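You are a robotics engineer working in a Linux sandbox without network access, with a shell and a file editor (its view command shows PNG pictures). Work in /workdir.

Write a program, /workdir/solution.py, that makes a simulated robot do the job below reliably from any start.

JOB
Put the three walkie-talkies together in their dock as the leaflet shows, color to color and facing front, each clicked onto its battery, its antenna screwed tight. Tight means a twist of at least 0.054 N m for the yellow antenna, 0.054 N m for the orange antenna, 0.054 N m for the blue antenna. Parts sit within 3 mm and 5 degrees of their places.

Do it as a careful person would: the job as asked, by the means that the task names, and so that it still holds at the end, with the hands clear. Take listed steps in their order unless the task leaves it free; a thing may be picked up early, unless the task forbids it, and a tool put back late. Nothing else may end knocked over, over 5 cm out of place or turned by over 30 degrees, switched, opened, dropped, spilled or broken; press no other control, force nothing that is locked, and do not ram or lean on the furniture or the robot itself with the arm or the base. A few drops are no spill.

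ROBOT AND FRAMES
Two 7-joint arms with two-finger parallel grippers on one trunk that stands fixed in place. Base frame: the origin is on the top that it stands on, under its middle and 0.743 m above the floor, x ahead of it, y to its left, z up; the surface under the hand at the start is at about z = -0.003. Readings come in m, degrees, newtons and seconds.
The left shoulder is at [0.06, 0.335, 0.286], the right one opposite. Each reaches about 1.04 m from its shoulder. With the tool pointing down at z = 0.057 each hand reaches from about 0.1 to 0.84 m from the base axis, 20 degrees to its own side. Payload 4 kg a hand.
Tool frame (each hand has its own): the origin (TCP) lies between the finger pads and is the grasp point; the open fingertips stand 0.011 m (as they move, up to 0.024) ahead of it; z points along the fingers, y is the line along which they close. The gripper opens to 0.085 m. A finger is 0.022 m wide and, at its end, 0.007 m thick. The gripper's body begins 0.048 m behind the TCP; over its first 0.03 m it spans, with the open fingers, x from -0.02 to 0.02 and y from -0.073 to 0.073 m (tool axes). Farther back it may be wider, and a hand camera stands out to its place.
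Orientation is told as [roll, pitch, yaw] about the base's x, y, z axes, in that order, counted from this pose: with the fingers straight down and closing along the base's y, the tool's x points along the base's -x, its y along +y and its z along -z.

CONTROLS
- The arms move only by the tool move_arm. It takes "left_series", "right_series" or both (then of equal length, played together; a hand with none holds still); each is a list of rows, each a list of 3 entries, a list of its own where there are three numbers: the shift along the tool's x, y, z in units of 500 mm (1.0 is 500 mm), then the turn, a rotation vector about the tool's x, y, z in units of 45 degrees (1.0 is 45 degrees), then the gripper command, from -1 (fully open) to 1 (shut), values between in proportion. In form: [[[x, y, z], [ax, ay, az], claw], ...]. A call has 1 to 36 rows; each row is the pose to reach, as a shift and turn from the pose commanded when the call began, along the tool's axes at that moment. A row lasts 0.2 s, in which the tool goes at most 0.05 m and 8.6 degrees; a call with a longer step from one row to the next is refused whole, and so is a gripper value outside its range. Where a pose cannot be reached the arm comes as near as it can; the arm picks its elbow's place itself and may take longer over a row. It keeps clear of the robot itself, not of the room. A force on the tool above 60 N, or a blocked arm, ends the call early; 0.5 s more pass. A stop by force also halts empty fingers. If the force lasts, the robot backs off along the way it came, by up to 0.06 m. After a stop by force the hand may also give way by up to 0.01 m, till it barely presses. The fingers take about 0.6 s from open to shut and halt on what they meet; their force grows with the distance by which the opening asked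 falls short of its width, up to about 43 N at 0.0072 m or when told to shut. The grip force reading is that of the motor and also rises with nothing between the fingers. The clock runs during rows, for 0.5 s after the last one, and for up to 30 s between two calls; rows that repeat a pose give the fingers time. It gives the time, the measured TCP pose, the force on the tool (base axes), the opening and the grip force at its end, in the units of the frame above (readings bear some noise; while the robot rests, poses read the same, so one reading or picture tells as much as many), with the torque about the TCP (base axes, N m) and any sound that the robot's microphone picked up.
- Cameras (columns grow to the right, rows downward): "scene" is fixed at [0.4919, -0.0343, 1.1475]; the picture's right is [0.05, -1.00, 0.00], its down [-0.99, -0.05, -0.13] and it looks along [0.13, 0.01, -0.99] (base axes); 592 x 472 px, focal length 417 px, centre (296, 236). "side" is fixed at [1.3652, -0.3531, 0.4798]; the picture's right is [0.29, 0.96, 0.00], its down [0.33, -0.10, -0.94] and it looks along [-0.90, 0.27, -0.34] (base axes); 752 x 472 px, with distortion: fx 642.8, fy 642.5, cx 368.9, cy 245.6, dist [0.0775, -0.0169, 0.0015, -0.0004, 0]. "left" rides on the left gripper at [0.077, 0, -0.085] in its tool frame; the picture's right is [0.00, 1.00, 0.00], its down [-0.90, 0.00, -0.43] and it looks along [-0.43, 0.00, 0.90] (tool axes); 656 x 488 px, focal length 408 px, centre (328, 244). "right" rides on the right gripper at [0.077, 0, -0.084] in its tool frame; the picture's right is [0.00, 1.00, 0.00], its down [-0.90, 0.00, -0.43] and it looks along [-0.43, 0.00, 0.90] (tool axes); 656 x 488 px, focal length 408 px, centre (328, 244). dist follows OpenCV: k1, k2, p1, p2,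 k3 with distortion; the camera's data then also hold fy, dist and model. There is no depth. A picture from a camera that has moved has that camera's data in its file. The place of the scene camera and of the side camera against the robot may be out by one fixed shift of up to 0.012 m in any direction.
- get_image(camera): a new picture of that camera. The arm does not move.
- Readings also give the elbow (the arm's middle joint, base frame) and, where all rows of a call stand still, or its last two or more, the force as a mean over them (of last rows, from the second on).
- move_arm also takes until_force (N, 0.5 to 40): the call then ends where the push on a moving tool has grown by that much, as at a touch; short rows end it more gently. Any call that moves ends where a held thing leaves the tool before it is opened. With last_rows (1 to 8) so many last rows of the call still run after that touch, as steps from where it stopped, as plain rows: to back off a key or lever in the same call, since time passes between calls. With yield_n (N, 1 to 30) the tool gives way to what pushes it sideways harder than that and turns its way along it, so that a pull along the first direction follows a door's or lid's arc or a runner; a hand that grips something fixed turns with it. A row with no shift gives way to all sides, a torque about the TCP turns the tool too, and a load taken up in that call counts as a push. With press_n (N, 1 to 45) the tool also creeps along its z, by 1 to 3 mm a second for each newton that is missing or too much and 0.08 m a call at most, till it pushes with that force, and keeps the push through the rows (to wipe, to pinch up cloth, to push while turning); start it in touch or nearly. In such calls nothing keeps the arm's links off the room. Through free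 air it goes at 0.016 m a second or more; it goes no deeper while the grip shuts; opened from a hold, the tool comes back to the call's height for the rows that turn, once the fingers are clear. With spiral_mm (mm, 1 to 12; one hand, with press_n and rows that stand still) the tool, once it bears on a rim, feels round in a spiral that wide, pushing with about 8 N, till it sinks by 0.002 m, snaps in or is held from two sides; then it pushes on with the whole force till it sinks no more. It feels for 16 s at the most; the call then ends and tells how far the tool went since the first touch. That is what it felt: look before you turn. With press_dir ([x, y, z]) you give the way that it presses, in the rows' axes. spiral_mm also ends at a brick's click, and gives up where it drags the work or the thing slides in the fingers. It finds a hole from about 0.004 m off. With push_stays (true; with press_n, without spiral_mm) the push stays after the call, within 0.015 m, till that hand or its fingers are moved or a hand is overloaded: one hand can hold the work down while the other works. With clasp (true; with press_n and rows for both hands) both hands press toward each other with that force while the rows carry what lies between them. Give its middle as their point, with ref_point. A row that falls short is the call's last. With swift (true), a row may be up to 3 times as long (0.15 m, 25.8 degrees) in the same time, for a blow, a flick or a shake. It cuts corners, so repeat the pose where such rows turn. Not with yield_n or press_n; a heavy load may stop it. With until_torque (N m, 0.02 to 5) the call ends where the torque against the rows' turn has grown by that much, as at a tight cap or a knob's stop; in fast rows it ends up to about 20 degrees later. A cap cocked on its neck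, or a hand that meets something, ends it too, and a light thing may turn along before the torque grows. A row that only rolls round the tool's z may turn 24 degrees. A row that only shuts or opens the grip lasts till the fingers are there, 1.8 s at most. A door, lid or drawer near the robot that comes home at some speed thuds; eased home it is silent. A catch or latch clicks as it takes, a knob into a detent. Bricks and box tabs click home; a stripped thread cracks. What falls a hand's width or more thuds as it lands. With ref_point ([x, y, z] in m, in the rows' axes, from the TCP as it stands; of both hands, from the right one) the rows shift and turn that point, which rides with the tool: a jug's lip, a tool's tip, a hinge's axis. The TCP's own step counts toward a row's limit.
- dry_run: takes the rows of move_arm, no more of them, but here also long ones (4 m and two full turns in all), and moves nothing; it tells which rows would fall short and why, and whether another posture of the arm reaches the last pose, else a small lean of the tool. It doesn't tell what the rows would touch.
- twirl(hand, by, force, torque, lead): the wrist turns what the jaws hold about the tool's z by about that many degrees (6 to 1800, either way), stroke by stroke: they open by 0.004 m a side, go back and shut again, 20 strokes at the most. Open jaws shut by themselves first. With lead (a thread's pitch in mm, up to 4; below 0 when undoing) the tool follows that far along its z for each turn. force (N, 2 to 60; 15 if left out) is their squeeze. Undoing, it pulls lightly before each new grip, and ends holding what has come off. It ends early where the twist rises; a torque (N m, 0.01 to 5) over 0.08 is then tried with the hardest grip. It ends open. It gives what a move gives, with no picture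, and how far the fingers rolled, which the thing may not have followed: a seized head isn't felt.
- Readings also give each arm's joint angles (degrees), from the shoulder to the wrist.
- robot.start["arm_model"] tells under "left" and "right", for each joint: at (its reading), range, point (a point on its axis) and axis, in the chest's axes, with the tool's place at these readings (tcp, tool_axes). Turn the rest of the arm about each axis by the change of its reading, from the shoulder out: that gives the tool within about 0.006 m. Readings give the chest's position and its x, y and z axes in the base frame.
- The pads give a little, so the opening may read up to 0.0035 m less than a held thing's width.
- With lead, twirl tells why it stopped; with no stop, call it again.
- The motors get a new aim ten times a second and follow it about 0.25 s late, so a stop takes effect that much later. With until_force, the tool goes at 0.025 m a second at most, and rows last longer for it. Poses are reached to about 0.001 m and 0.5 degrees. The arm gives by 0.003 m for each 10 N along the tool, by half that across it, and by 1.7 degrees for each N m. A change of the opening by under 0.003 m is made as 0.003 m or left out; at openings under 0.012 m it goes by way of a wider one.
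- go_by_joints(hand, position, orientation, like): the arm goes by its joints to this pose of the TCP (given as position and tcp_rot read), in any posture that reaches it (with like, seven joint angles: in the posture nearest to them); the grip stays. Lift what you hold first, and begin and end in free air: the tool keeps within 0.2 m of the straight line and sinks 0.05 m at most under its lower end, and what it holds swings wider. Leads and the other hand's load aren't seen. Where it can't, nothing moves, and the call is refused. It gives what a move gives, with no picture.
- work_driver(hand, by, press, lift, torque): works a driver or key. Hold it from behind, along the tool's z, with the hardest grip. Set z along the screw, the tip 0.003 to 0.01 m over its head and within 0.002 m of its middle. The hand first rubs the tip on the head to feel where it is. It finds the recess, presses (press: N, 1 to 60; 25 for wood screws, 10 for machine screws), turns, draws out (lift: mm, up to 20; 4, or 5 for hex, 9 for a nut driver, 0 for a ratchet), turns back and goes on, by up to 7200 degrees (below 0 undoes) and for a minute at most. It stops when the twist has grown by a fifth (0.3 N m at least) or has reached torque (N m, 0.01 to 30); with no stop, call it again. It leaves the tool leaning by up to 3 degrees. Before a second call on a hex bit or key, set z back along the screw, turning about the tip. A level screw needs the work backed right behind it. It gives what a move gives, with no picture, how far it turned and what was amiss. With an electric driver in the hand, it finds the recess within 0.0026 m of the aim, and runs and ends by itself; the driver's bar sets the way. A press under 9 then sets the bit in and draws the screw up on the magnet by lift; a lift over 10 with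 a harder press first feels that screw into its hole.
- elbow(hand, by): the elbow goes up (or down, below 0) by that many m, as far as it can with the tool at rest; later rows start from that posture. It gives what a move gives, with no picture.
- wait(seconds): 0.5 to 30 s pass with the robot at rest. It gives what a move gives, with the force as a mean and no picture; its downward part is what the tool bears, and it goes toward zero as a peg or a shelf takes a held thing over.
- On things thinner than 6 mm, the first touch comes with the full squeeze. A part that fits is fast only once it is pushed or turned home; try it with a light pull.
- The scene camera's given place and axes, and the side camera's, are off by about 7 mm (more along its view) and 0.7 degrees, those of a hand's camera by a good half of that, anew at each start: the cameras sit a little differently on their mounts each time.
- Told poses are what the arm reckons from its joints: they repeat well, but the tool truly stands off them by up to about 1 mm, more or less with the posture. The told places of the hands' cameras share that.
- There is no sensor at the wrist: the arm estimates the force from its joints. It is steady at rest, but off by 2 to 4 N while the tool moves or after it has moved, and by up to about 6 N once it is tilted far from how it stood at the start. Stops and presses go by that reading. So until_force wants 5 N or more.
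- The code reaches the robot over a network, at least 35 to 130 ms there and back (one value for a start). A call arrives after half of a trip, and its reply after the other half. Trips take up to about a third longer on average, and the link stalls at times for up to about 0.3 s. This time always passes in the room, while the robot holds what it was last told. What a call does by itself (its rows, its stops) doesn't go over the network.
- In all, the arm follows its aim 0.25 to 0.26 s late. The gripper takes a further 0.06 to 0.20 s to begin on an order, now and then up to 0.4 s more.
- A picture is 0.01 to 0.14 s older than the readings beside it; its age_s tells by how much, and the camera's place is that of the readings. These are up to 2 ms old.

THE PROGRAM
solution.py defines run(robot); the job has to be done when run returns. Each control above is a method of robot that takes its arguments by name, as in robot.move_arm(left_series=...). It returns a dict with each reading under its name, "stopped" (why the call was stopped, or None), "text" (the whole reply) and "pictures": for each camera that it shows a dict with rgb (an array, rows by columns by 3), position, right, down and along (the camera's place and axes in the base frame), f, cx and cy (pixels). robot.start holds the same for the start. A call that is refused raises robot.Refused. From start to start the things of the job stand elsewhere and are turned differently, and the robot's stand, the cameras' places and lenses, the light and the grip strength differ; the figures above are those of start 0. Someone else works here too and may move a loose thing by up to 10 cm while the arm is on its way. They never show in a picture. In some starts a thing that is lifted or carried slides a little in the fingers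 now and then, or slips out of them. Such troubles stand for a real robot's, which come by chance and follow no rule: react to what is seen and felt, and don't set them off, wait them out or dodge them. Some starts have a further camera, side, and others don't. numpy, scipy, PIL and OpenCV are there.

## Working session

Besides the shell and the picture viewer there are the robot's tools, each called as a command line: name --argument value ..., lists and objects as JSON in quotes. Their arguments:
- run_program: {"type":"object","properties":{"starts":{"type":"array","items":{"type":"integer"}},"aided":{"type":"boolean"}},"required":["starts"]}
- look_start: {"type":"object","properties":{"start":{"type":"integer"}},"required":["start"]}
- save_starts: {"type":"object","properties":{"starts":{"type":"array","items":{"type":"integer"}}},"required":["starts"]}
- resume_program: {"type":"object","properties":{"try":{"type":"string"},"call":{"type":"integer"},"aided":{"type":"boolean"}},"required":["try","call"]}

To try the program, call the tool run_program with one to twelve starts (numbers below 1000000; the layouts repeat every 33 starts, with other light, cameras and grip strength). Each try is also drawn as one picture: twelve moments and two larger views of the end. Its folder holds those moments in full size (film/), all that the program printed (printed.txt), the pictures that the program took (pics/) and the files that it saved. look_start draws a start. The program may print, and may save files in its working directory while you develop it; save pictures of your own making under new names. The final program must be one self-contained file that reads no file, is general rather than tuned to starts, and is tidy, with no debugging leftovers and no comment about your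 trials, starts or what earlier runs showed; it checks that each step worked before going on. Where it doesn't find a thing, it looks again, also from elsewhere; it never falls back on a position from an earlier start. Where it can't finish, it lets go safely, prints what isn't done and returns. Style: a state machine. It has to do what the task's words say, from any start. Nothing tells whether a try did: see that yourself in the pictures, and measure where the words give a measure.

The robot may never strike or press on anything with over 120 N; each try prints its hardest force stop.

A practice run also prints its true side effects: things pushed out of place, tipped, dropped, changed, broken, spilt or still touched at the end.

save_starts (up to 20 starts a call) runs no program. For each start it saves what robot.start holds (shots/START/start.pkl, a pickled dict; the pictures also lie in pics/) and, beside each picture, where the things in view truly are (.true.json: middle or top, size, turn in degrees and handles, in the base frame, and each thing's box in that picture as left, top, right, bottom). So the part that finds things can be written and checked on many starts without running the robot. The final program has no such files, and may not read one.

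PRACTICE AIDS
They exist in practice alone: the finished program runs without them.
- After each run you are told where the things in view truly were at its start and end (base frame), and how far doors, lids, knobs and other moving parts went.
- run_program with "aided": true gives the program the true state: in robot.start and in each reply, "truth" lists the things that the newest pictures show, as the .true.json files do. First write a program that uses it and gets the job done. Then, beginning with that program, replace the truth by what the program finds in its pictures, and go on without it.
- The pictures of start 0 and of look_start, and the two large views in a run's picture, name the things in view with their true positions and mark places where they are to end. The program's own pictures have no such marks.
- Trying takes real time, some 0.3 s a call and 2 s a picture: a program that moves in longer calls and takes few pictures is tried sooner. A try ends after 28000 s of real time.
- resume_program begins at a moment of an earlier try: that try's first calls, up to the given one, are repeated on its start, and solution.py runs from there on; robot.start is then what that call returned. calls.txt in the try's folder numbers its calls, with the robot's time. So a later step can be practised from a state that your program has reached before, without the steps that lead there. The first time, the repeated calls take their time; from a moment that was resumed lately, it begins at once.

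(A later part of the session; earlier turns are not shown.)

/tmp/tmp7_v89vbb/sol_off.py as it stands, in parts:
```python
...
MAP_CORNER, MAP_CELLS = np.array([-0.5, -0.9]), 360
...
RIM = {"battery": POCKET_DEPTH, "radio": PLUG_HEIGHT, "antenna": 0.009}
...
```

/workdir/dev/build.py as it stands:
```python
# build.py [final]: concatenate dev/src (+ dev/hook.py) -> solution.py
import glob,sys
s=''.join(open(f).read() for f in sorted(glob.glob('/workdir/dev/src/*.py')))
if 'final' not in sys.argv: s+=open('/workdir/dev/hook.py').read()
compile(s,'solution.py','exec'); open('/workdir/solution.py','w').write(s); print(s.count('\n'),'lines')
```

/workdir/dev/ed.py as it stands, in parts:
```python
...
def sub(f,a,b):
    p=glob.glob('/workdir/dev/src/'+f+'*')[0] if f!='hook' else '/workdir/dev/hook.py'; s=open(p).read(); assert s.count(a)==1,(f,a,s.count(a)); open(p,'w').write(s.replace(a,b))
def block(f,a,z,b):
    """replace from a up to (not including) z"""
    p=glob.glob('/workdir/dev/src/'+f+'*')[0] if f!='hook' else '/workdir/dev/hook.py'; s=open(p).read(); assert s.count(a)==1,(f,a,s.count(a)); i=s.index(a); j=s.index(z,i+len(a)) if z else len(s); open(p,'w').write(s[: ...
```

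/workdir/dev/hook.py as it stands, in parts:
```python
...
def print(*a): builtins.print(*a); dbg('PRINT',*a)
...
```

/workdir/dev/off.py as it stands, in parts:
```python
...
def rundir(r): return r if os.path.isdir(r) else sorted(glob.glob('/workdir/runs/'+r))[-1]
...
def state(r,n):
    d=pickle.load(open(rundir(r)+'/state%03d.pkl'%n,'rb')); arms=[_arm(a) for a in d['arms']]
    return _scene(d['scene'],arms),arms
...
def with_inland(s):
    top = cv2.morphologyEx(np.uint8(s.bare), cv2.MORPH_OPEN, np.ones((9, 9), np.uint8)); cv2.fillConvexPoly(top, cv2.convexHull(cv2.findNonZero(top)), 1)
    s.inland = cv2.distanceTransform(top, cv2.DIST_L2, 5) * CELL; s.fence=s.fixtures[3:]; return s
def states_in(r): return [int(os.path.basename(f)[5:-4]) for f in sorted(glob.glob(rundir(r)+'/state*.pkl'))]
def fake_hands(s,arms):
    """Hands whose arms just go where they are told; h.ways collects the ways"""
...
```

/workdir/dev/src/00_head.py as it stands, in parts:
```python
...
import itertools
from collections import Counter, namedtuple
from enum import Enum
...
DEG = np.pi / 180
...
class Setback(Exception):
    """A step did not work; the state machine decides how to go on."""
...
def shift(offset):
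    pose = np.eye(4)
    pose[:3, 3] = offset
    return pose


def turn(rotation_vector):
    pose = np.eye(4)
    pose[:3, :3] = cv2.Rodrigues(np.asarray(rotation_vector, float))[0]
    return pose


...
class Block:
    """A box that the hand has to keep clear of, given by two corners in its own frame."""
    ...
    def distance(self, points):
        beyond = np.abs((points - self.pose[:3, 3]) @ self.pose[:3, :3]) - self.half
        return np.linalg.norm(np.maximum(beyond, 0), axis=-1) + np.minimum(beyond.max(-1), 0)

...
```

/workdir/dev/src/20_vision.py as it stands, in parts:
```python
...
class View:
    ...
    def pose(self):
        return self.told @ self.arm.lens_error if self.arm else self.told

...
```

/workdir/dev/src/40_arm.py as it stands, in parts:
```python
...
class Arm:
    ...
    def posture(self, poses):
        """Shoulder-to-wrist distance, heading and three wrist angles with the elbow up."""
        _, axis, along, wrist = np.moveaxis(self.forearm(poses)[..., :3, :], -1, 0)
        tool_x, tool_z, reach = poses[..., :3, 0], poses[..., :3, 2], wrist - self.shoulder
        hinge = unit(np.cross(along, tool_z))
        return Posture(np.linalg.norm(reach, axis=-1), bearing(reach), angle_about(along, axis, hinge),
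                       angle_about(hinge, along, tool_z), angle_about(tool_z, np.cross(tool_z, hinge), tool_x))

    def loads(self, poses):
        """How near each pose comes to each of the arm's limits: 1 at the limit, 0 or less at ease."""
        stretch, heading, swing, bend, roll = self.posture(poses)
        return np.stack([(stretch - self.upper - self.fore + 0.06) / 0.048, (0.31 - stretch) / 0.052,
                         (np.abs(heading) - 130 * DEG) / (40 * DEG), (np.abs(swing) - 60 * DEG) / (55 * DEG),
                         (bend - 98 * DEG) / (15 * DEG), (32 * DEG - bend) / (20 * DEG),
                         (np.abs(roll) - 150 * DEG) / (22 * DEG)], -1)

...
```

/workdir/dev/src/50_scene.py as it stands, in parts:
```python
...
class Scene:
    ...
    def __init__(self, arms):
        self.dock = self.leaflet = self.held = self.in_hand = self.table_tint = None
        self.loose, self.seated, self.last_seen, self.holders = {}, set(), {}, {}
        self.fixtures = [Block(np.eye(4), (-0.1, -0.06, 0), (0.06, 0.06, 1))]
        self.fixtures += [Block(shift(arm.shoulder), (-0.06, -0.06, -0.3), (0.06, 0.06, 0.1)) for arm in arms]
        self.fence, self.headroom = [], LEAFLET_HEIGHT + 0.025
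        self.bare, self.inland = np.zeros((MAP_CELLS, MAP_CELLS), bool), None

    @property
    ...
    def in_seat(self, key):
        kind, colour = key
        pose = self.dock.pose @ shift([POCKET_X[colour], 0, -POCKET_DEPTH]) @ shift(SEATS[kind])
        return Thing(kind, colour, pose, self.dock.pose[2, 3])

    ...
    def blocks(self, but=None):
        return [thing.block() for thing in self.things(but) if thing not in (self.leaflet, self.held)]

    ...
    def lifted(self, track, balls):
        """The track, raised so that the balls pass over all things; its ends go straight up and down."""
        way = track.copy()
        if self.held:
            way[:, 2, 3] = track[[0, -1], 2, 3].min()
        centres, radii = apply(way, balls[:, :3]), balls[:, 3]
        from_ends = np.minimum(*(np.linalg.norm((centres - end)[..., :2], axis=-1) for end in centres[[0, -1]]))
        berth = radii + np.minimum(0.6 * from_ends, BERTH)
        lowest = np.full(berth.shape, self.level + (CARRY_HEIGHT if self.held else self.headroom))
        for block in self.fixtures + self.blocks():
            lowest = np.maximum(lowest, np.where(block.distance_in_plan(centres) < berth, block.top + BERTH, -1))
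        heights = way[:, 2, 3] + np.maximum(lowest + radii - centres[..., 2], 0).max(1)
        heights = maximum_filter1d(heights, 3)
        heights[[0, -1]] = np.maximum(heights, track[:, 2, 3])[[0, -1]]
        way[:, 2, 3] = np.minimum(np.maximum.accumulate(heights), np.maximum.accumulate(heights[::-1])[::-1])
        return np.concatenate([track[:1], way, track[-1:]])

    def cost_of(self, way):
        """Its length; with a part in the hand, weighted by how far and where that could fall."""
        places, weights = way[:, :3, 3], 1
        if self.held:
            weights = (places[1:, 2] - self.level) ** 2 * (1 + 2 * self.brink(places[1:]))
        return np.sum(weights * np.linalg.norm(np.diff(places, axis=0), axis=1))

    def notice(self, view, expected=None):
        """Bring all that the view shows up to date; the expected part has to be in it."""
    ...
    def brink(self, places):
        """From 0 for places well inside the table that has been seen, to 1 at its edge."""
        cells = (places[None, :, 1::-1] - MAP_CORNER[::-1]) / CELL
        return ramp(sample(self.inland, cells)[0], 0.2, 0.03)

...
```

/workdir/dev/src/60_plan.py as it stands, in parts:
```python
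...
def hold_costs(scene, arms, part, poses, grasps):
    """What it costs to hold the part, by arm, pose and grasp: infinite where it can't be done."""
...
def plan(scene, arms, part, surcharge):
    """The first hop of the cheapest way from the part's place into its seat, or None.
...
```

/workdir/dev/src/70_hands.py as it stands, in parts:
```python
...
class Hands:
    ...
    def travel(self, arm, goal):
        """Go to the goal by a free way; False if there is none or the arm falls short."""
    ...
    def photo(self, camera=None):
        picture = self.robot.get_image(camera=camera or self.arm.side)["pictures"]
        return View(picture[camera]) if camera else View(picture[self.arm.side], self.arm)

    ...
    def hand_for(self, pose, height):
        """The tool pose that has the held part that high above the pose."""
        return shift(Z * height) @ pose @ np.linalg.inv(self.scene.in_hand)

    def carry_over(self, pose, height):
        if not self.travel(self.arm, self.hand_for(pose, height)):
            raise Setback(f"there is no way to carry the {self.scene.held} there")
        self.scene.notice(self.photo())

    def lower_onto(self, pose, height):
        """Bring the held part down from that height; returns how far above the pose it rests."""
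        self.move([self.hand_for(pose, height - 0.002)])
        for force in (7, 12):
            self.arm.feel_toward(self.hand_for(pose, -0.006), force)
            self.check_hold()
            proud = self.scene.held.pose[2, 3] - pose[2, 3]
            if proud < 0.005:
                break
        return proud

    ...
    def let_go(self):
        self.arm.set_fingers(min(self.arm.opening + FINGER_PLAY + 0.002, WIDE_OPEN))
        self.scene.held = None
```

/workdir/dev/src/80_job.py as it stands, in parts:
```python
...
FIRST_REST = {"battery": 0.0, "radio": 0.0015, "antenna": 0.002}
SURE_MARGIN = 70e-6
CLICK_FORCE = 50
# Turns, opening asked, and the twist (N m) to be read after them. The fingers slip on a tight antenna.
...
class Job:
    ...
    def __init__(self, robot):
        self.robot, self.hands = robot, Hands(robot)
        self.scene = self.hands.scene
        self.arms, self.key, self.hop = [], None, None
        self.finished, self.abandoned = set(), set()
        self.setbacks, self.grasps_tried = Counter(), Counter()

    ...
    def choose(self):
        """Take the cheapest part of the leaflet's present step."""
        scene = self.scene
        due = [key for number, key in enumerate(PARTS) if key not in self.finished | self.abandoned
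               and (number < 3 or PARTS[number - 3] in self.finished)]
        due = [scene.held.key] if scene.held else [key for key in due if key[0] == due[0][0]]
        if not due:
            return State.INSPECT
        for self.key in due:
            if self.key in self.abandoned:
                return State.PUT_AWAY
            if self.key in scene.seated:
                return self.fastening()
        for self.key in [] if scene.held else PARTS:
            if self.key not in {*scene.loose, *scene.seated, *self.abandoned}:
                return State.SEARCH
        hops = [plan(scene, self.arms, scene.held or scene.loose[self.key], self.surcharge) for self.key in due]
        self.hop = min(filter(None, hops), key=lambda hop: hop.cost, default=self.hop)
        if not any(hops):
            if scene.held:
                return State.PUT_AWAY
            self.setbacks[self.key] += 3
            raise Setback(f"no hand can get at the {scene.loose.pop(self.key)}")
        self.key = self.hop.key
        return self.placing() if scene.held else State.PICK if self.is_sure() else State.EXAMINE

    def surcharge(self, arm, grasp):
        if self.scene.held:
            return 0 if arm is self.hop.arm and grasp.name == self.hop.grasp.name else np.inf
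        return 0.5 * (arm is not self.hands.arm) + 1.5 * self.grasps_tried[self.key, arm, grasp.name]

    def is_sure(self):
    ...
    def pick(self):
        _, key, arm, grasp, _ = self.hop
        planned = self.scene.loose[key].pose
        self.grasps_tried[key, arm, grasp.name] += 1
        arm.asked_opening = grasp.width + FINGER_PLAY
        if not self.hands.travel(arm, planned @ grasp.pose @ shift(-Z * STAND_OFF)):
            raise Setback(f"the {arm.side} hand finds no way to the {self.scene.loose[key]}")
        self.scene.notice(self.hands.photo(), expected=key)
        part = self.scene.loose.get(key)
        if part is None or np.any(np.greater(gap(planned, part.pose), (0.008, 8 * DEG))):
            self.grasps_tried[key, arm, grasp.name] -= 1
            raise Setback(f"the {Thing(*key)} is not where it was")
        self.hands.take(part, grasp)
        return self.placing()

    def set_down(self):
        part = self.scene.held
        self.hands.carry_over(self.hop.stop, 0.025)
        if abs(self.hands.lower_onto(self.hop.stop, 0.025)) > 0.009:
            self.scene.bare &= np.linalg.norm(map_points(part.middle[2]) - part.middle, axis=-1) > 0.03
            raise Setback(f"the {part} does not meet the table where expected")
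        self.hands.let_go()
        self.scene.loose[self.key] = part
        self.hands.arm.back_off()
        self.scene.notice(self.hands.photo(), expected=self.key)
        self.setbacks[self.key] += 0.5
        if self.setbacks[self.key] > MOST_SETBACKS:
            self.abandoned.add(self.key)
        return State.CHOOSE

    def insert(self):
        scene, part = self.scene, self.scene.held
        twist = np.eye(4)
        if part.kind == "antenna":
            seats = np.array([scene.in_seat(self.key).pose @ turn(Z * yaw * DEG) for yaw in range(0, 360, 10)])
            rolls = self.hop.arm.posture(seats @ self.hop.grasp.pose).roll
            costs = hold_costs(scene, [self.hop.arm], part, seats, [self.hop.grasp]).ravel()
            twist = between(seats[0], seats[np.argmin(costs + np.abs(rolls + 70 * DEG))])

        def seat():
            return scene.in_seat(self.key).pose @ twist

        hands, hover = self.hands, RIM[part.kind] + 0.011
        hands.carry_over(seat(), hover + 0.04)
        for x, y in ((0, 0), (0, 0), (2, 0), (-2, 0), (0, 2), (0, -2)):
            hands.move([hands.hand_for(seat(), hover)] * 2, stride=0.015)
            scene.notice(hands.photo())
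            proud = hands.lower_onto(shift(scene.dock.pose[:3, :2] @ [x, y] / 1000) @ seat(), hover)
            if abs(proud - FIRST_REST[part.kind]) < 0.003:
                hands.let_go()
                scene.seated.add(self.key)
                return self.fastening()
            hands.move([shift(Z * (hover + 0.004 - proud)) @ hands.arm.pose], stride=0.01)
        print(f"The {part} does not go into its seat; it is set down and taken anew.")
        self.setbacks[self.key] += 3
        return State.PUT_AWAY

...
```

```bash
cd /workdir; cat dev/hook.py dev/off.py dev/ed.py dev/c; cat /tmp/a.py
```

```text
# ---------------------------------------------------------------- DEV HOOK
import builtins, pickle, time, traceback
_f=open('dbg.txt','w'); _T={}; _now=[0]; _pic=[0]; _t0=time.time()
np.set_printoptions(precision=1,suppress=True,linewidth=200)
def dbg(*a): builtins.print('%.0f'%_now[0],*a,file=_f,flush=True)
def print(*a): builtins.print(*a); dbg('PRINT',*a)
def _true(key):
    return _T.get('walkie-talkie dock' if key[0]=='dock' else f"{key[1]} {'walkie-talkie' if key[0]=='radio' else key[0]}")
def _err(th):
    t=_true(th.key)
    if not t: return ''
    h={'battery':.033,'radio':.046,'antenna':.0375,'dock':-.021}[th.kind]
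    c=apply(th.pose,np.array([[0,0,h]]))[0]
    return 'err%s yaw %.0f tilt %.0f/%.0f'%((c-t['centre'])*1000,0 if th.kind=='antenna' else wrap(bearing(th.pose[:3,0])-t['yaw']*DEG)/DEG,np.arccos(np.clip(th.pose[2,2],-1,1))/DEG,t['tilt'])
class _Robot:
    def __init__(s,r): s.r=r; s.start=r.start; s.Refused=r.Refused; s.n=0
    def __getattr__(s,name):
        def call(**k):
            s.n+=1; o=getattr(s.r,name)(**k); _now[0]=o.get('time_s',_now[0])
            for t in o.get('truth') or []: _T[t['name']]=t
            if name=='get_image':
                _pic[0]=s.n
            elif name=='dry_run':
                if 'short' in o['text']: dbg('   dry',o['text'][:260])
            else:
                h=k.get('hand') or ('left' if 'left_series' in k else 'right')
                dbg('   .',s.n,name[:5],h[0],len(k.get(h+'_series',[])),np.array(o[h+'_position'])*1000,'j',np.round(o[h+'_joint angles']).astype(int),'F',o[h+'_contact_force'],'Mz',o[h+'_moment'][2],'op',o[h+'_opening'],o[h+'_grip_force'],'STOP '+o['stopped'][:70] if o['stopped'] else '','HEARD '+str(o['heard']) if o.get('heard') else '')
            return o
        return call
def _wrap(owner,name,after):
    f=getattr(owner,name) if owner else globals()[name]
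    def g(*a,**k):
        t=time.process_time(); r=f(*a,**k); after(r,time.process_time()-t,*a,**k); return r
    setattr(owner,name,g) if owner else globals().__setitem__(name,g)
def _state(name):
    f=getattr(Job,name)
    def g(j):
        _J[0]=j; dbg('==',name.upper(),*(j.key or ()))
        if name=='choose':
            r=[a.robot for a in j.hands.arms]
            for a in j.hands.arms: a.robot=None
            pickle.dump(_plain(j),open('state%03d.pkl'%r[0].n,'wb'))
            for a in j.hands.arms: a.robot=r[0]
        return f(j)
    setattr(Job,name,g)
def _th(t): return t and (t.kind,t.colour,t.pose,t.sunk_to,t.votes)
def _sc(s,bare=True): return dict(dock=_th(s.dock),leaflet=_th(s.leaflet),held=_th(s.held),in_hand=s.in_hand,loose=[_th(t) for t in s.loose.values()],seated=set(s.seated),fix=[(b.pose,b.half) for b in s.fixtures],bare=np.packbits(s.bare) if bare else None,tint=s.table_tint,headroom=s.headroom,holders={k:(b.pose,b.half) for k,b in s.holders.items()})
def _plain(j): return dict(scene=_sc(j.scene),arms=[dict(a.__dict__) for a in j.hands.arms],cal=[a.side for a in j.arms],active=j.hands.arm.side)
for _s in State:
    if _s is not State.DONE: _state(_s.name.lower())
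def _photo(v,dt,h,camera=None):
    if not camera: pickle.dump(dict(scene=_sc(h.scene,False),arm={k:x for k,x in h.arm.__dict__.items() if k!='robot'},truth=dict(_T)),open('view%03d.pkl'%_pic[0],'wb'))
_wrap(Hands,'photo',_photo)
_notice=Scene.notice
def _n(s,v,expected=None):
    before=dict(s.loose); d0=s.dock; ih=s.in_hand; t=time.process_time()
    if s.held: prior=_err(s.held)
    try: _notice(s,v,expected)
    finally:
        o=s.things(s.dock.key)
        dbg(' pic',_pic[0],'%.1fs'%(time.process_time()-t),'dock %s sh %.2f g %.2f'%(s.dock is not d0,share_in_view(v,s.dock,o),grade(v,s.dock,o)),_err(s.dock))
        if s.held: dbg('  held g %.2f'%grade(v,s.held,s.things(s.held.key)),'moved',step_of(between(ih,s.in_hand))*[1e3,1e3,1e3,57,57,57],_err(s.held),'prior',prior)
        for k in before:
            if k not in s.loose: dbg('  LOST',*k,'%.2f'%grade(v,before[k],s.things(k)),_err(before[k]))
        for k,p in s.loose.items():
            if before.get(k) is not p or k==expected: dbg('  NEW' if before.get(k) is not p else '  exp',p,'g %.2f m %.0f'%(grade(v,p,s.things(k)),(p.votes[0]-p.votes[1:].max())*1e6),_err(p))
Scene.notice=_n
_wrap(None,'plan',lambda h,dt,s,arms,p,*a: dbg(' plan %.1fs'%dt,p,h and ('%.2f'%h.cost,h.arm.side,h.grasp.name[:2],h.stop is not None and (h.stop[:3,3]*1000,round(h.stop[2,2])))))
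_wrap(None,'calibrate_camera',lambda r,dt,a,V,d: dbg(' calib',a.side,len(V),step_of(a.lens_error)*[1e3,1e3,1e3,57,57,57],[round(grade(v,d,[]),2).item() for v in V],_err(d)))
_wrap(None,'spot_leaflet',lambda r,dt,P,l: dbg(' leaflet',len(P),r[0] and r[0].pose[:3,3]*1000,r[1]))
_wrap(None,'spot_dock',lambda r,dt,v: dbg(' spot_dock',_pic[0],'%.2f'%r[0],r[1].pose[:2,3]*1000))
_wrap(Scene,'accept_dock',lambda r,dt,s,v,d: dbg(' accept',r,'%.2f'%grade(v,d,s.things(d.key)),_err(d)))
_wrap(Scene,'is_seated',lambda r,dt,s,v,k: dbg(' is_seated',*k,r,'sh %.2f g %.2f'%(share_in_view(v,s.in_seat(k),s.things(k)),grade(v,s.in_seat(k),s.things(k))),_err(s.in_seat(k))))
_wrap(Hands,'lower_onto',lambda r,dt,*a: dbg(' proud %.1f'%(r*1000)))
_J=[None]
_wrap(Hands,'stroke',lambda r,dt,h,s,a,q: dbg(' stroke %.0f twist %.2f'%(a/DEG,r),*[(t['centre'][2],t['yaw'],t['tilt']) for t in (_true(_J[0].key),_true(('radio',_J[0].key[1]))) if t]))
_wrap(Hands,'travel',lambda r,dt,h,a,g: r or dbg(' NO TRAVEL',a.side,g[:3,3]*1000,np.array(a.posture(g))*[1e3,57.3,57.3,57.3,57.3],'%.1fs'%dt))
def run(robot):
    try: Job(_Robot(robot)).run()
    except Exception: dbg(traceback.format_exc()); raise
    finally: builtins.print('sim %.0f real %.0f cpu %.0f'%(_now[0],time.time()-_t0,time.process_time()))
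# offline helpers: from off import *
import sys,glob,types; sys.path.insert(0,'/workdir/dev')
src=''.join(open(f).read() for f in sorted(glob.glob('/workdir/dev/src/*.py')))
import tempfile; _d=tempfile.mkdtemp(); open(_d+'/sol_off.py','w').write(src); sys.path.insert(0,_d)
import sol_off as S
from sol_off import *
from data import *; from mont import mont
np.set_printoptions(precision=2,suppress=True,linewidth=170)
def views_of(L,A=None):
    A=A or {s:types.SimpleNamespace(lens_error=np.eye(4),white=np.ones(3,np.float32),side=s,calibrated=False) for s in('left','right')}
    for l in L:
        a=A.get(l['cam'])
        if a: a.pose=l['tool']; a.opening=l['opening']; a.lens_error=l.get('lens',a.lens_error)
        l['v']=View(l['pic'],a)
    return A
def true_thing(T,name):
    t=T[name]; P=shift(t['centre'])@turn(Z*t['yaw']*DEG)
    if 'dock' in name: return Thing('dock',None,P@shift(Z*.021))
    col,k=name.split(); k='radio' if k.startswith('walk') else k
    if t['tilt']>45: P=P@turn(X*np.pi/2)
    th=Thing(k,col,P@shift(-Z*t['size'][2]/2))
    if k=='antenna' and th.pose[2,3]<0.02 and t['tilt']<10: th.sunk_to=th.pose[2,3]+0.012
    return th
NAMES=[f'{c} {k}' for k in('battery','walkie-talkie','antenna') for c in COLOURS]
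def overlay(v,things,z=1,crop=None):
    im=np.uint8(np.clip(v.rgb*255,0,255)); im=cv2.resize(im,None,fx=z,fy=z,interpolation=cv2.INTER_CUBIC)
    c,_=cv2.findContours(v.fingers,cv2.RETR_LIST,cv2.CHAIN_APPROX_SIMPLE); cv2.drawContours(im,[k*z for k in c],-1,(255,0,255),1)
    for t in things:
        p,n,_,_=edge_points(v,t,[o for o in things if o is not t])
        for q in v.project(apply(t.pose,p)): cv2.circle(im,tuple(np.round((q+.5)*z-.5).astype(int).tolist()),1,(0,255,0),-1)
    if crop is not None:
        c=((v.project(crop[0])+.5)*z).astype(int); r=crop[1]*z; im=cv2.getRectSubPix(im,(2*r,2*r),(float(c[0]),float(c[1])))
    return im
def calib(L,A):
    out={}
    for s in A:
        V=[l for l in L if l['cam']==s and l['tag']=='cal']
        if len(V)<3: continue
        d=true_thing(V[0]['T'],'walkie-talkie dock'); p0=d.pose.copy()
        q=refine(d,[l['v'] for l in V],[],[.01,.01,.01,0,0,.05],(16,8,4,3),lens_leeway=[.003,.003,.004,.006,.006,.006])
        out[s]=(d,np.mean([grade(l['v'],d,[]) for l in V]),step_of(between(p0,d.pose)))
    return out
def prepared(r):
    """log with calibrated, white-balanced views"""
    L=load(r); A=views_of(L); C=calib(L,A)
    for s in C:
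        l=[l for l in L if l['cam']==s and l['tag']=='cal'][0]; f,n=stencil(l['v'],C[s][0]); w=np.median(l['v'].rgb[(f=='grey')[n]],0)*[1.03,1,.97]; A[s].white=np.float32(w/w.mean())
    views_of(L,A); return L,A,C
def perr(p,t):
    if p is None: return 'none'
    d=(p.middle-t.middle)*1000
    a=np.arccos(np.clip(p.pose[:3,2]@t.pose[:3,2],-1,1)) if p.kind=='antenna' else gap(p.pose,t.pose)[1]
    return '%.1f,%.1f,%.0f'%(np.hypot(*d[:2]),d[2],a/DEG)+('XXX' if np.linalg.norm(d)>8 or a>.2 else '')

def true_leaflet(T):
    t=T['walkie-talkie leaflet']; return Thing('leaflet',None,shift(t['centre'])@turn(Z*t['yaw']*DEG)@shift([0,-.1,-.1325]))

# ---- replay of views saved by the hook
import json,os,pickle
def _thing(t):
    if not t: return None
    th=Thing(*t[:4]); th.votes=t[4]; return th
def _arm(d):
    a=Arm.__new__(Arm); a.__dict__.update(d); return a
def _scene(d,arms):
    s=Scene(arms); s.dock,s.leaflet,s.held=_thing(d['dock']),_thing(d['leaflet']),_thing(d['held']); s.in_hand=d['in_hand']
    s.loose={t.key:t for t in map(_thing,d['loose'])}; s.seated=d['seated']; s.table_tint=d['tint']; s.headroom=d.get('headroom',0.112)
    s.fixtures=[Block(p,-h,h) for p,h in d['fix']]
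    s.holders={k:Block(p,-h,h) for k,(p,h) in d.get('holders',{}).items()}
    if d['bare'] is not None: s.bare=np.unpackbits(d['bare'])[:MAP_CELLS**2].reshape(MAP_CELLS,-1)>0
    return s
def rundir(r): return r if os.path.isdir(r) else sorted(glob.glob('/workdir/runs/'+r))[-1]
def picfile(r,n):
    r=rundir(r); calls=[int(l.split()[0]) for l in open(r+'/calls.txt') if 'get_image' in l]
    files=[f for f in sorted(glob.glob(r+'/pics/*.png'),key=lambda f:int(os.path.basename(f).split('_')[0])) if not os.path.basename(f).startswith('000')]
    return files[calls.index(n)]
def replay(r,n):
    """scene (before the photo was noticed), view, truth"""
    r=rundir(r); d=pickle.load(open(r+'/view%03d.pkl'%n,'rb')); f=picfile(r,n)
    pic=json.load(open(f[:-3]+'json')); pic['rgb']=cv2.imread(f)[...,::-1].copy()
    a=_arm(d['arm']); return _scene(d['scene'],[a]),View(pic,a),d.get('truth')
def views_in(r): return [int(os.path.basename(f)[4:-4]) for f in sorted(glob.glob(rundir(r)+'/view*.pkl'))]
def state(r,n):
    d=pickle.load(open(rundir(r)+'/state%03d.pkl'%n,'rb')); arms=[_arm(a) for a in d['arms']]
    return _scene(d['scene'],arms),arms
def show(ims,cols=2,name='m'):
    h=max(i.shape[0] for i in ims); w=max(i.shape[1] for i in ims); ims=[np.pad(i,((0,h-i.shape[0]),(0,w-i.shape[1]),(0,0))) for i in ims]
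    while len(ims)%cols: ims.append(ims[0]*0)
    cv2.imwrite('/workdir/dev/%s.png'%name,np.vstack([np.hstack(ims[i:i+cols]) for i in range(0,len(ims),cols)])[...,::-1])
def with_inland(s):
    top = cv2.morphologyEx(np.uint8(s.bare), cv2.MORPH_OPEN, np.ones((9, 9), np.uint8)); cv2.fillConvexPoly(top, cv2.convexHull(cv2.findNonZero(top)), 1)
    s.inland = cv2.distanceTransform(top, cv2.DIST_L2, 5) * CELL; s.fence=s.fixtures[3:]; return s
def states_in(r): return [int(os.path.basename(f)[5:-4]) for f in sorted(glob.glob(rundir(r)+'/state*.pkl'))]
def fake_hands(s,arms):
    """Hands whose arms just go where they are told; h.ways collects the ways"""
    h=Hands.__new__(Hands); h.arms,h.arm,h.scene,h.ways=arms,arms[0],s,[]
    for a in arms:
        def follow(c,a=a,**k):
            h.ways.append(np.array([a.pose,*c])); a.pose=c[-1]; p=a.posture(a.pose); a.joints=np.array([p.heading,0,0,0,0,0,a.roll_sign*p.roll]); return True
        a.follow=follow; a.can_follow=lambda w:True; a.raise_elbow=a.unwind=lambda:None
    return h
import glob
def sub(f,a,b):
    p=glob.glob('/workdir/dev/src/'+f+'*')[0] if f!='hook' else '/workdir/dev/hook.py'; s=open(p).read(); assert s.count(a)==1,(f,a,s.count(a)); open(p,'w').write(s.replace(a,b))
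def block(f,a,z,b):
    """replace from a up to (not including) z"""
    p=glob.glob('/workdir/dev/src/'+f+'*')[0] if f!='hook' else '/workdir/dev/hook.py'; s=open(p).read(); assert s.count(a)==1,(f,a,s.count(a)); i=s.index(a); j=s.index(z,i+len(a)) if z else len(s); open(p,'w').write(s[:i]+b+s[j:])
#!/bin/bash
sed 's/row [0-9, ]*(/(/; s/hand would fall short//; s/(1 is at the shoulder)//; s/another posture of the arm reaches the last pose/alt/; s/  */ /g' | cut -c1-${1:-180}
from off import *
import time
for i in range(33):
    R=types.SimpleNamespace(start=pickle.load(open('/workdir/shots/%d/start.pkl'%i,'rb'))); h0=Hands(R); h=fake_hands(h0.scene,h0.arms)
    try: h.park_both()
    except Setback as e: print(i,e)
ims=[];tt=[]
for st in (0,2,3,4,5,7,8,9):
    r=rundir('016_start%d'%st); im=None; out=[]; seen=set()
    for n in states_in(r):
        s,arms=state(r,n); with_inland(s); h=fake_hands(s,arms); h.arm=min(arms,key=lambda a:a.pose[2,3])
        if im is None:
            im=np.dstack([s.bare*200]*3).astype(np.uint8); P=map_points(0)
            for b in s.fixtures: im[b.distance_in_plan(P)==0]=(255,150,150)
            for b in s.blocks(): im[b.distance_in_plan(P)==0]=(150,150,255)
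            im=cv2.resize(im,None,fx=2,fy=2)
        if s.held or not s.loose or len(s.seated) in seen: continue
        seen.add(len(s.seated))
        kind=[k for k in KINDS if any(q[0]==k for q in s.loose)][0]
        hop=min(filter(None,[plan(s,arms,p,lambda a,g:0.5*(a is not h.arm)) for p in s.loose.values() if p.kind==kind]),key=lambda x:x.cost)
        p=s.loose[hop.key]; a=hop.arm; t=time.time()
        ok=h.travel(a,p.pose@hop.grasp.pose@shift(-Z*.07)); tt.append(time.time()-t)
        a.pose=shift(Z*.024)@p.pose@hop.grasp.pose; s.held=s.loose.pop(hop.key); s.in_hand=np.linalg.inv(hop.grasp.pose); a.opening=a.asked_opening=hop.grasp.width
        goal=h.hand_for(hop.stop,.025) if hop.stop is not None else h.hand_for(s.in_seat(hop.key).pose,RIM[kind]+.051)
        ok2=h.travel(a,goal); w=h.ways[-1]
        out.append('%s%s%d%d z%.0f'%(kind[0],a.side[0],ok,ok2,w[:,2,3].max()*100))
        px=((w[:,1::-1,3]-MAP_CORNER[::-1])/CELL*2).astype(int)
        for i in range(len(px)-1): c=float(np.clip(w[i,2,3]/.26,0,1)); cv2.line(im,tuple(px[i].tolist()),tuple(px[i+1].tolist()),(255*c,160*(1-c),0),2)
    print(st,*out); ims.append(im[::-1,::-1][130:560,60:600])
show(ims,4); print(np.mean(tt),max(tt))
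```

```bash
cd /workdir; cat > /tmp/b.py <<'E'
from off import *
for st in (2,7):
    r=rundir('016_start%d'%st)
    for n in states_in(r):
        s,arms=state(r,n); with_inland(s)
        if len(s.seated)!=8 or s.held: continue
        h=fake_hands(s,arms); h.arm=min(arms,key=lambda a:a.pose[2,3])
        hop=plan(s,arms,list(s.loose.values())[0],lambda a,g:0.5*(a is not h.arm)); p=s.loose[hop.key]; a=hop.arm
        print(st,n,hop.cost,hop.key,a.side,hop.grasp.name,'dock',s.dock.middle,'part',p.middle, 'shoulder',a.shoulder,a.upper,a.fore,a.hand)
        for b in arms: 
            hh=plan(s,[b],p,lambda a,g:0); print('  ',b.side,hh and (hh.cost,hh.grasp.name))
        h.travel(a,p.pose@hop.grasp.pose@shift(-Z*.07))
        a.pose=shift(Z*.024)@p.pose@hop.grasp.pose; s.held=s.loose.pop(hop.key); s.in_hand=np.linalg.inv(hop.grasp.pose); a.opening=a.asked_opening=hop.grasp.width
        for yaw in range(0,360,60):
            goal=h.hand_for(s.in_seat(hop.key).pose@turn(Z*yaw*DEG),RIM['antenna']+.051)
            print(yaw,goal[:3,3],a.loads(goal),np.array(a.posture(goal))*[1e3,57,57,57,57], hold_costs(s,[a],p,np.array([s.in_seat(hop.key).pose@turn(Z*yaw*DEG)]),[hop.grasp]).ravel())
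        break
E
dev/py /tmp/b.py
```

```text
2 402 1.2819204472041719 ('antenna', 'orange') right (270, 15, np.float64(0.014000000000000002)) dock [0.49 0.2  0.02] part [ 0.57 -0.14  0.02] shoulder [ 0.06 -0.34  0.29] 0.4208139137433552 0.31444037590614854 0.30950008077543373
   left (np.float64(0.9274154361395469), (180, 0, np.float64(0.014000000000000002)))
   right (np.float64(1.2819204472041719), (270, 15, np.float64(0.014000000000000002)))
0 [0.5  0.18 0.25] [ 2.16 -9.01 -2.14 -0.87  1.46 -4.4  -0.95] [ 778.71   44.33   12.28  119.32 -128.37] [inf]
60 [0.5  0.19 0.25] [ 2.71 -9.53 -1.98 -1.05  1.74 -4.6   0.95] [805.36  50.63  -2.46 123.44 170.06] [inf]
120 [0.49 0.19 0.25] [ 1.73 -8.62 -1.84 -0.82  1.25 -4.24 -1.74] [758.07  56.16 -14.81 116.17 111.04] [inf]
180 [0.49 0.18 0.25] [ 0.04 -7.06 -1.85 -0.86 -1.31 -2.32 -4.14] [677.14  55.83 -12.78  77.98  58.7 ] [0.3]
240 [0.49 0.17 0.25] [-0.63 -6.45 -2.04 -1.04 -2.14 -1.7  -6.31] [645.22  48.3    2.88  65.63 -11.06] [0.07]
300 [0.5  0.17 0.25] [ 0.52 -7.5  -2.18 -0.83 -0.67 -2.8  -3.35] [700.17  42.44  14.49  87.57 -75.83] [0.96]
7 325 1.2730653523692128 ('antenna', 'orange') right (270, 15, np.float64(0.014000000000000002)) dock [0.48 0.2  0.01] part [ 0.56 -0.16  0.02] shoulder [ 0.06 -0.33  0.29] 0.42087400727533647 0.314450345841756 0.3095018739846336
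   left (np.float64(1.1640022010648525), (180, 0, np.float64(0.014000000000000002)))
   right (np.float64(1.2730653523692128), (270, 15, np.float64(0.014000000000000002)))
0 [0.49 0.19 0.25] [ 2.14 -9.   -2.1  -0.88  1.47 -4.4  -0.82] [ 778.06   45.85   11.72  119.45 -131.29] [inf]
60 [0.48 0.2  0.25] [ 2.62 -9.45 -1.94 -1.03  1.71 -4.58  0.82] [801.17  52.26  -3.23 123.01 167.17] [inf]
120 [0.47 0.2  0.25] [ 1.57 -8.48 -1.8  -0.82  1.19 -4.19 -1.87] [750.74  57.63 -15.05 115.29 108.36] [inf]
180 [0.47 0.19 0.25] [-0.11 -6.92 -1.82 -0.86 -1.48 -2.19 -4.26] [669.97  56.91 -12.43  75.44  56.04] [0.18]
240 [0.48 0.18 0.25] [-0.69 -6.39 -2.01 -1.02 -2.19 -1.66 -6.15] [642.16  49.16   3.83  64.82 -14.71] [0.07]
300 [0.48 0.18 0.25] [ 0.52 -7.51 -2.15 -0.82 -0.64 -2.82 -3.22] [700.45  43.62  14.66  87.92 -78.84] [0.96]
```

```bash
cd /workdir; dev/py - <<'E'
from ed import *
sub('50','(1 + 2 * self.brink(places[1:]))','(1 + 10 * self.brink(places[1:]) ** 2)')
sub('50','''        self.bare, self.inland = np.zeros((MAP_CELLS, MAP_CELLS), bool), None
''','''        self.bare, self.inland, self.bad_spots = np.zeros((MAP_CELLS, MAP_CELLS), bool), None, []
''')
sub('50','''        for block in self.fixtures + self.blocks():
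            places = places[block.distance(places) > 0.07]
''','''        for block in self.fixtures + self.blocks() + self.bad_spots:
            places = places[block.distance(places) > 0.07]
''')
block('80','''        part = self.scene.held
        self.hands.carry_over(self.hop.stop, 0.025)''','''        self.hands.let_go()
        self.scene.loose[self.key] = part''','''        part = self.scene.held
        if (not self.hands.carry_over(self.hop.stop, 0.025)
                or abs(self.hands.lower_onto(self.hop.stop, 0.025)) > 0.009):
            self.scene.bad_spots.append(Block(self.hop.stop, part.core, part.core))
            raise Setback(f"the {part} can't be set down at the place chosen")
''')
block('70','''    def carry_over(self, pose, height):''','''    def lower_onto''','''    def carry_over(self, pose, height):
        """Bring the held part that high over the pose and look at it; False if there is no way."""
        arrived = self.travel(self.arm, self.hand_for(pose, height))
        self.scene.notice(self.photo())
        return arrived

''')
sub('80','''        hands.carry_over(seat(), hover + 0.04)
        for x, y in ((0, 0), (0, 0), (2, 0), (-2, 0), (0, 2), (0, -2)):
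''','''        for x, y in AIMS if hands.carry_over(seat(), hover + 0.04) else ():
''')
sub('80','''@ [x, y] / 1000) @ seat()''','''@ [x, y]) @ seat()''')
sub('80','''SURE_MARGIN = 70e-6
''','''AIMS = ((0, 0), (0, 0), (0.002, 0), (-0.002, 0), (0, 0.002), (0, -0.002))
SURE_MARGIN = 70e-6
''')
sub('80','''does not go into its seat; it is''','''does not get into its seat; it is''')
sub('80','''        return 0.5 * (arm is not self.hands.arm) + 1.5 * self.grasps_tried[self.key, arm, grasp.name]
''','''        tried = self.grasps_tried[self.key, arm]
        return 0.5 * (arm is not self.hands.arm) + 0.4 * len(tried) + 1.2 * tried.count(grasp.name)
''')
sub('80','''        self.grasps_tried[key, arm, grasp.name] += 1
''','''        self.grasps_tried[key, arm].append(grasp.name)
''')
sub('80','''            self.grasps_tried[key, arm, grasp.name] -= 1
''','''            self.grasps_tried[key, arm].pop()
''')
sub('80','Counter(), Counter()','Counter(), defaultdict(list)')
sub('00','from collections import Counter, namedtuple','from collections import Counter, defaultdict, namedtuple')
sub('80','''        self.hop = min(filter(None, hops), key=lambda hop: hop.cost, default=self.hop)
''','''        self.hop = min(filter(None, hops), default=self.hop, key=lambda hop: hop.cost - 3 * np.linalg.norm(
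            scene.in_seat(hop.key).middle - scene.last_seen[self.key]))
''')
sub('80','''"""Take the cheapest part of the leaflet's present step."""''','''"""Take the handiest part of the leaflet's present step, far seats rather than near ones."""''')
E
python3 dev/build.py
```

```text
1693 lines
```

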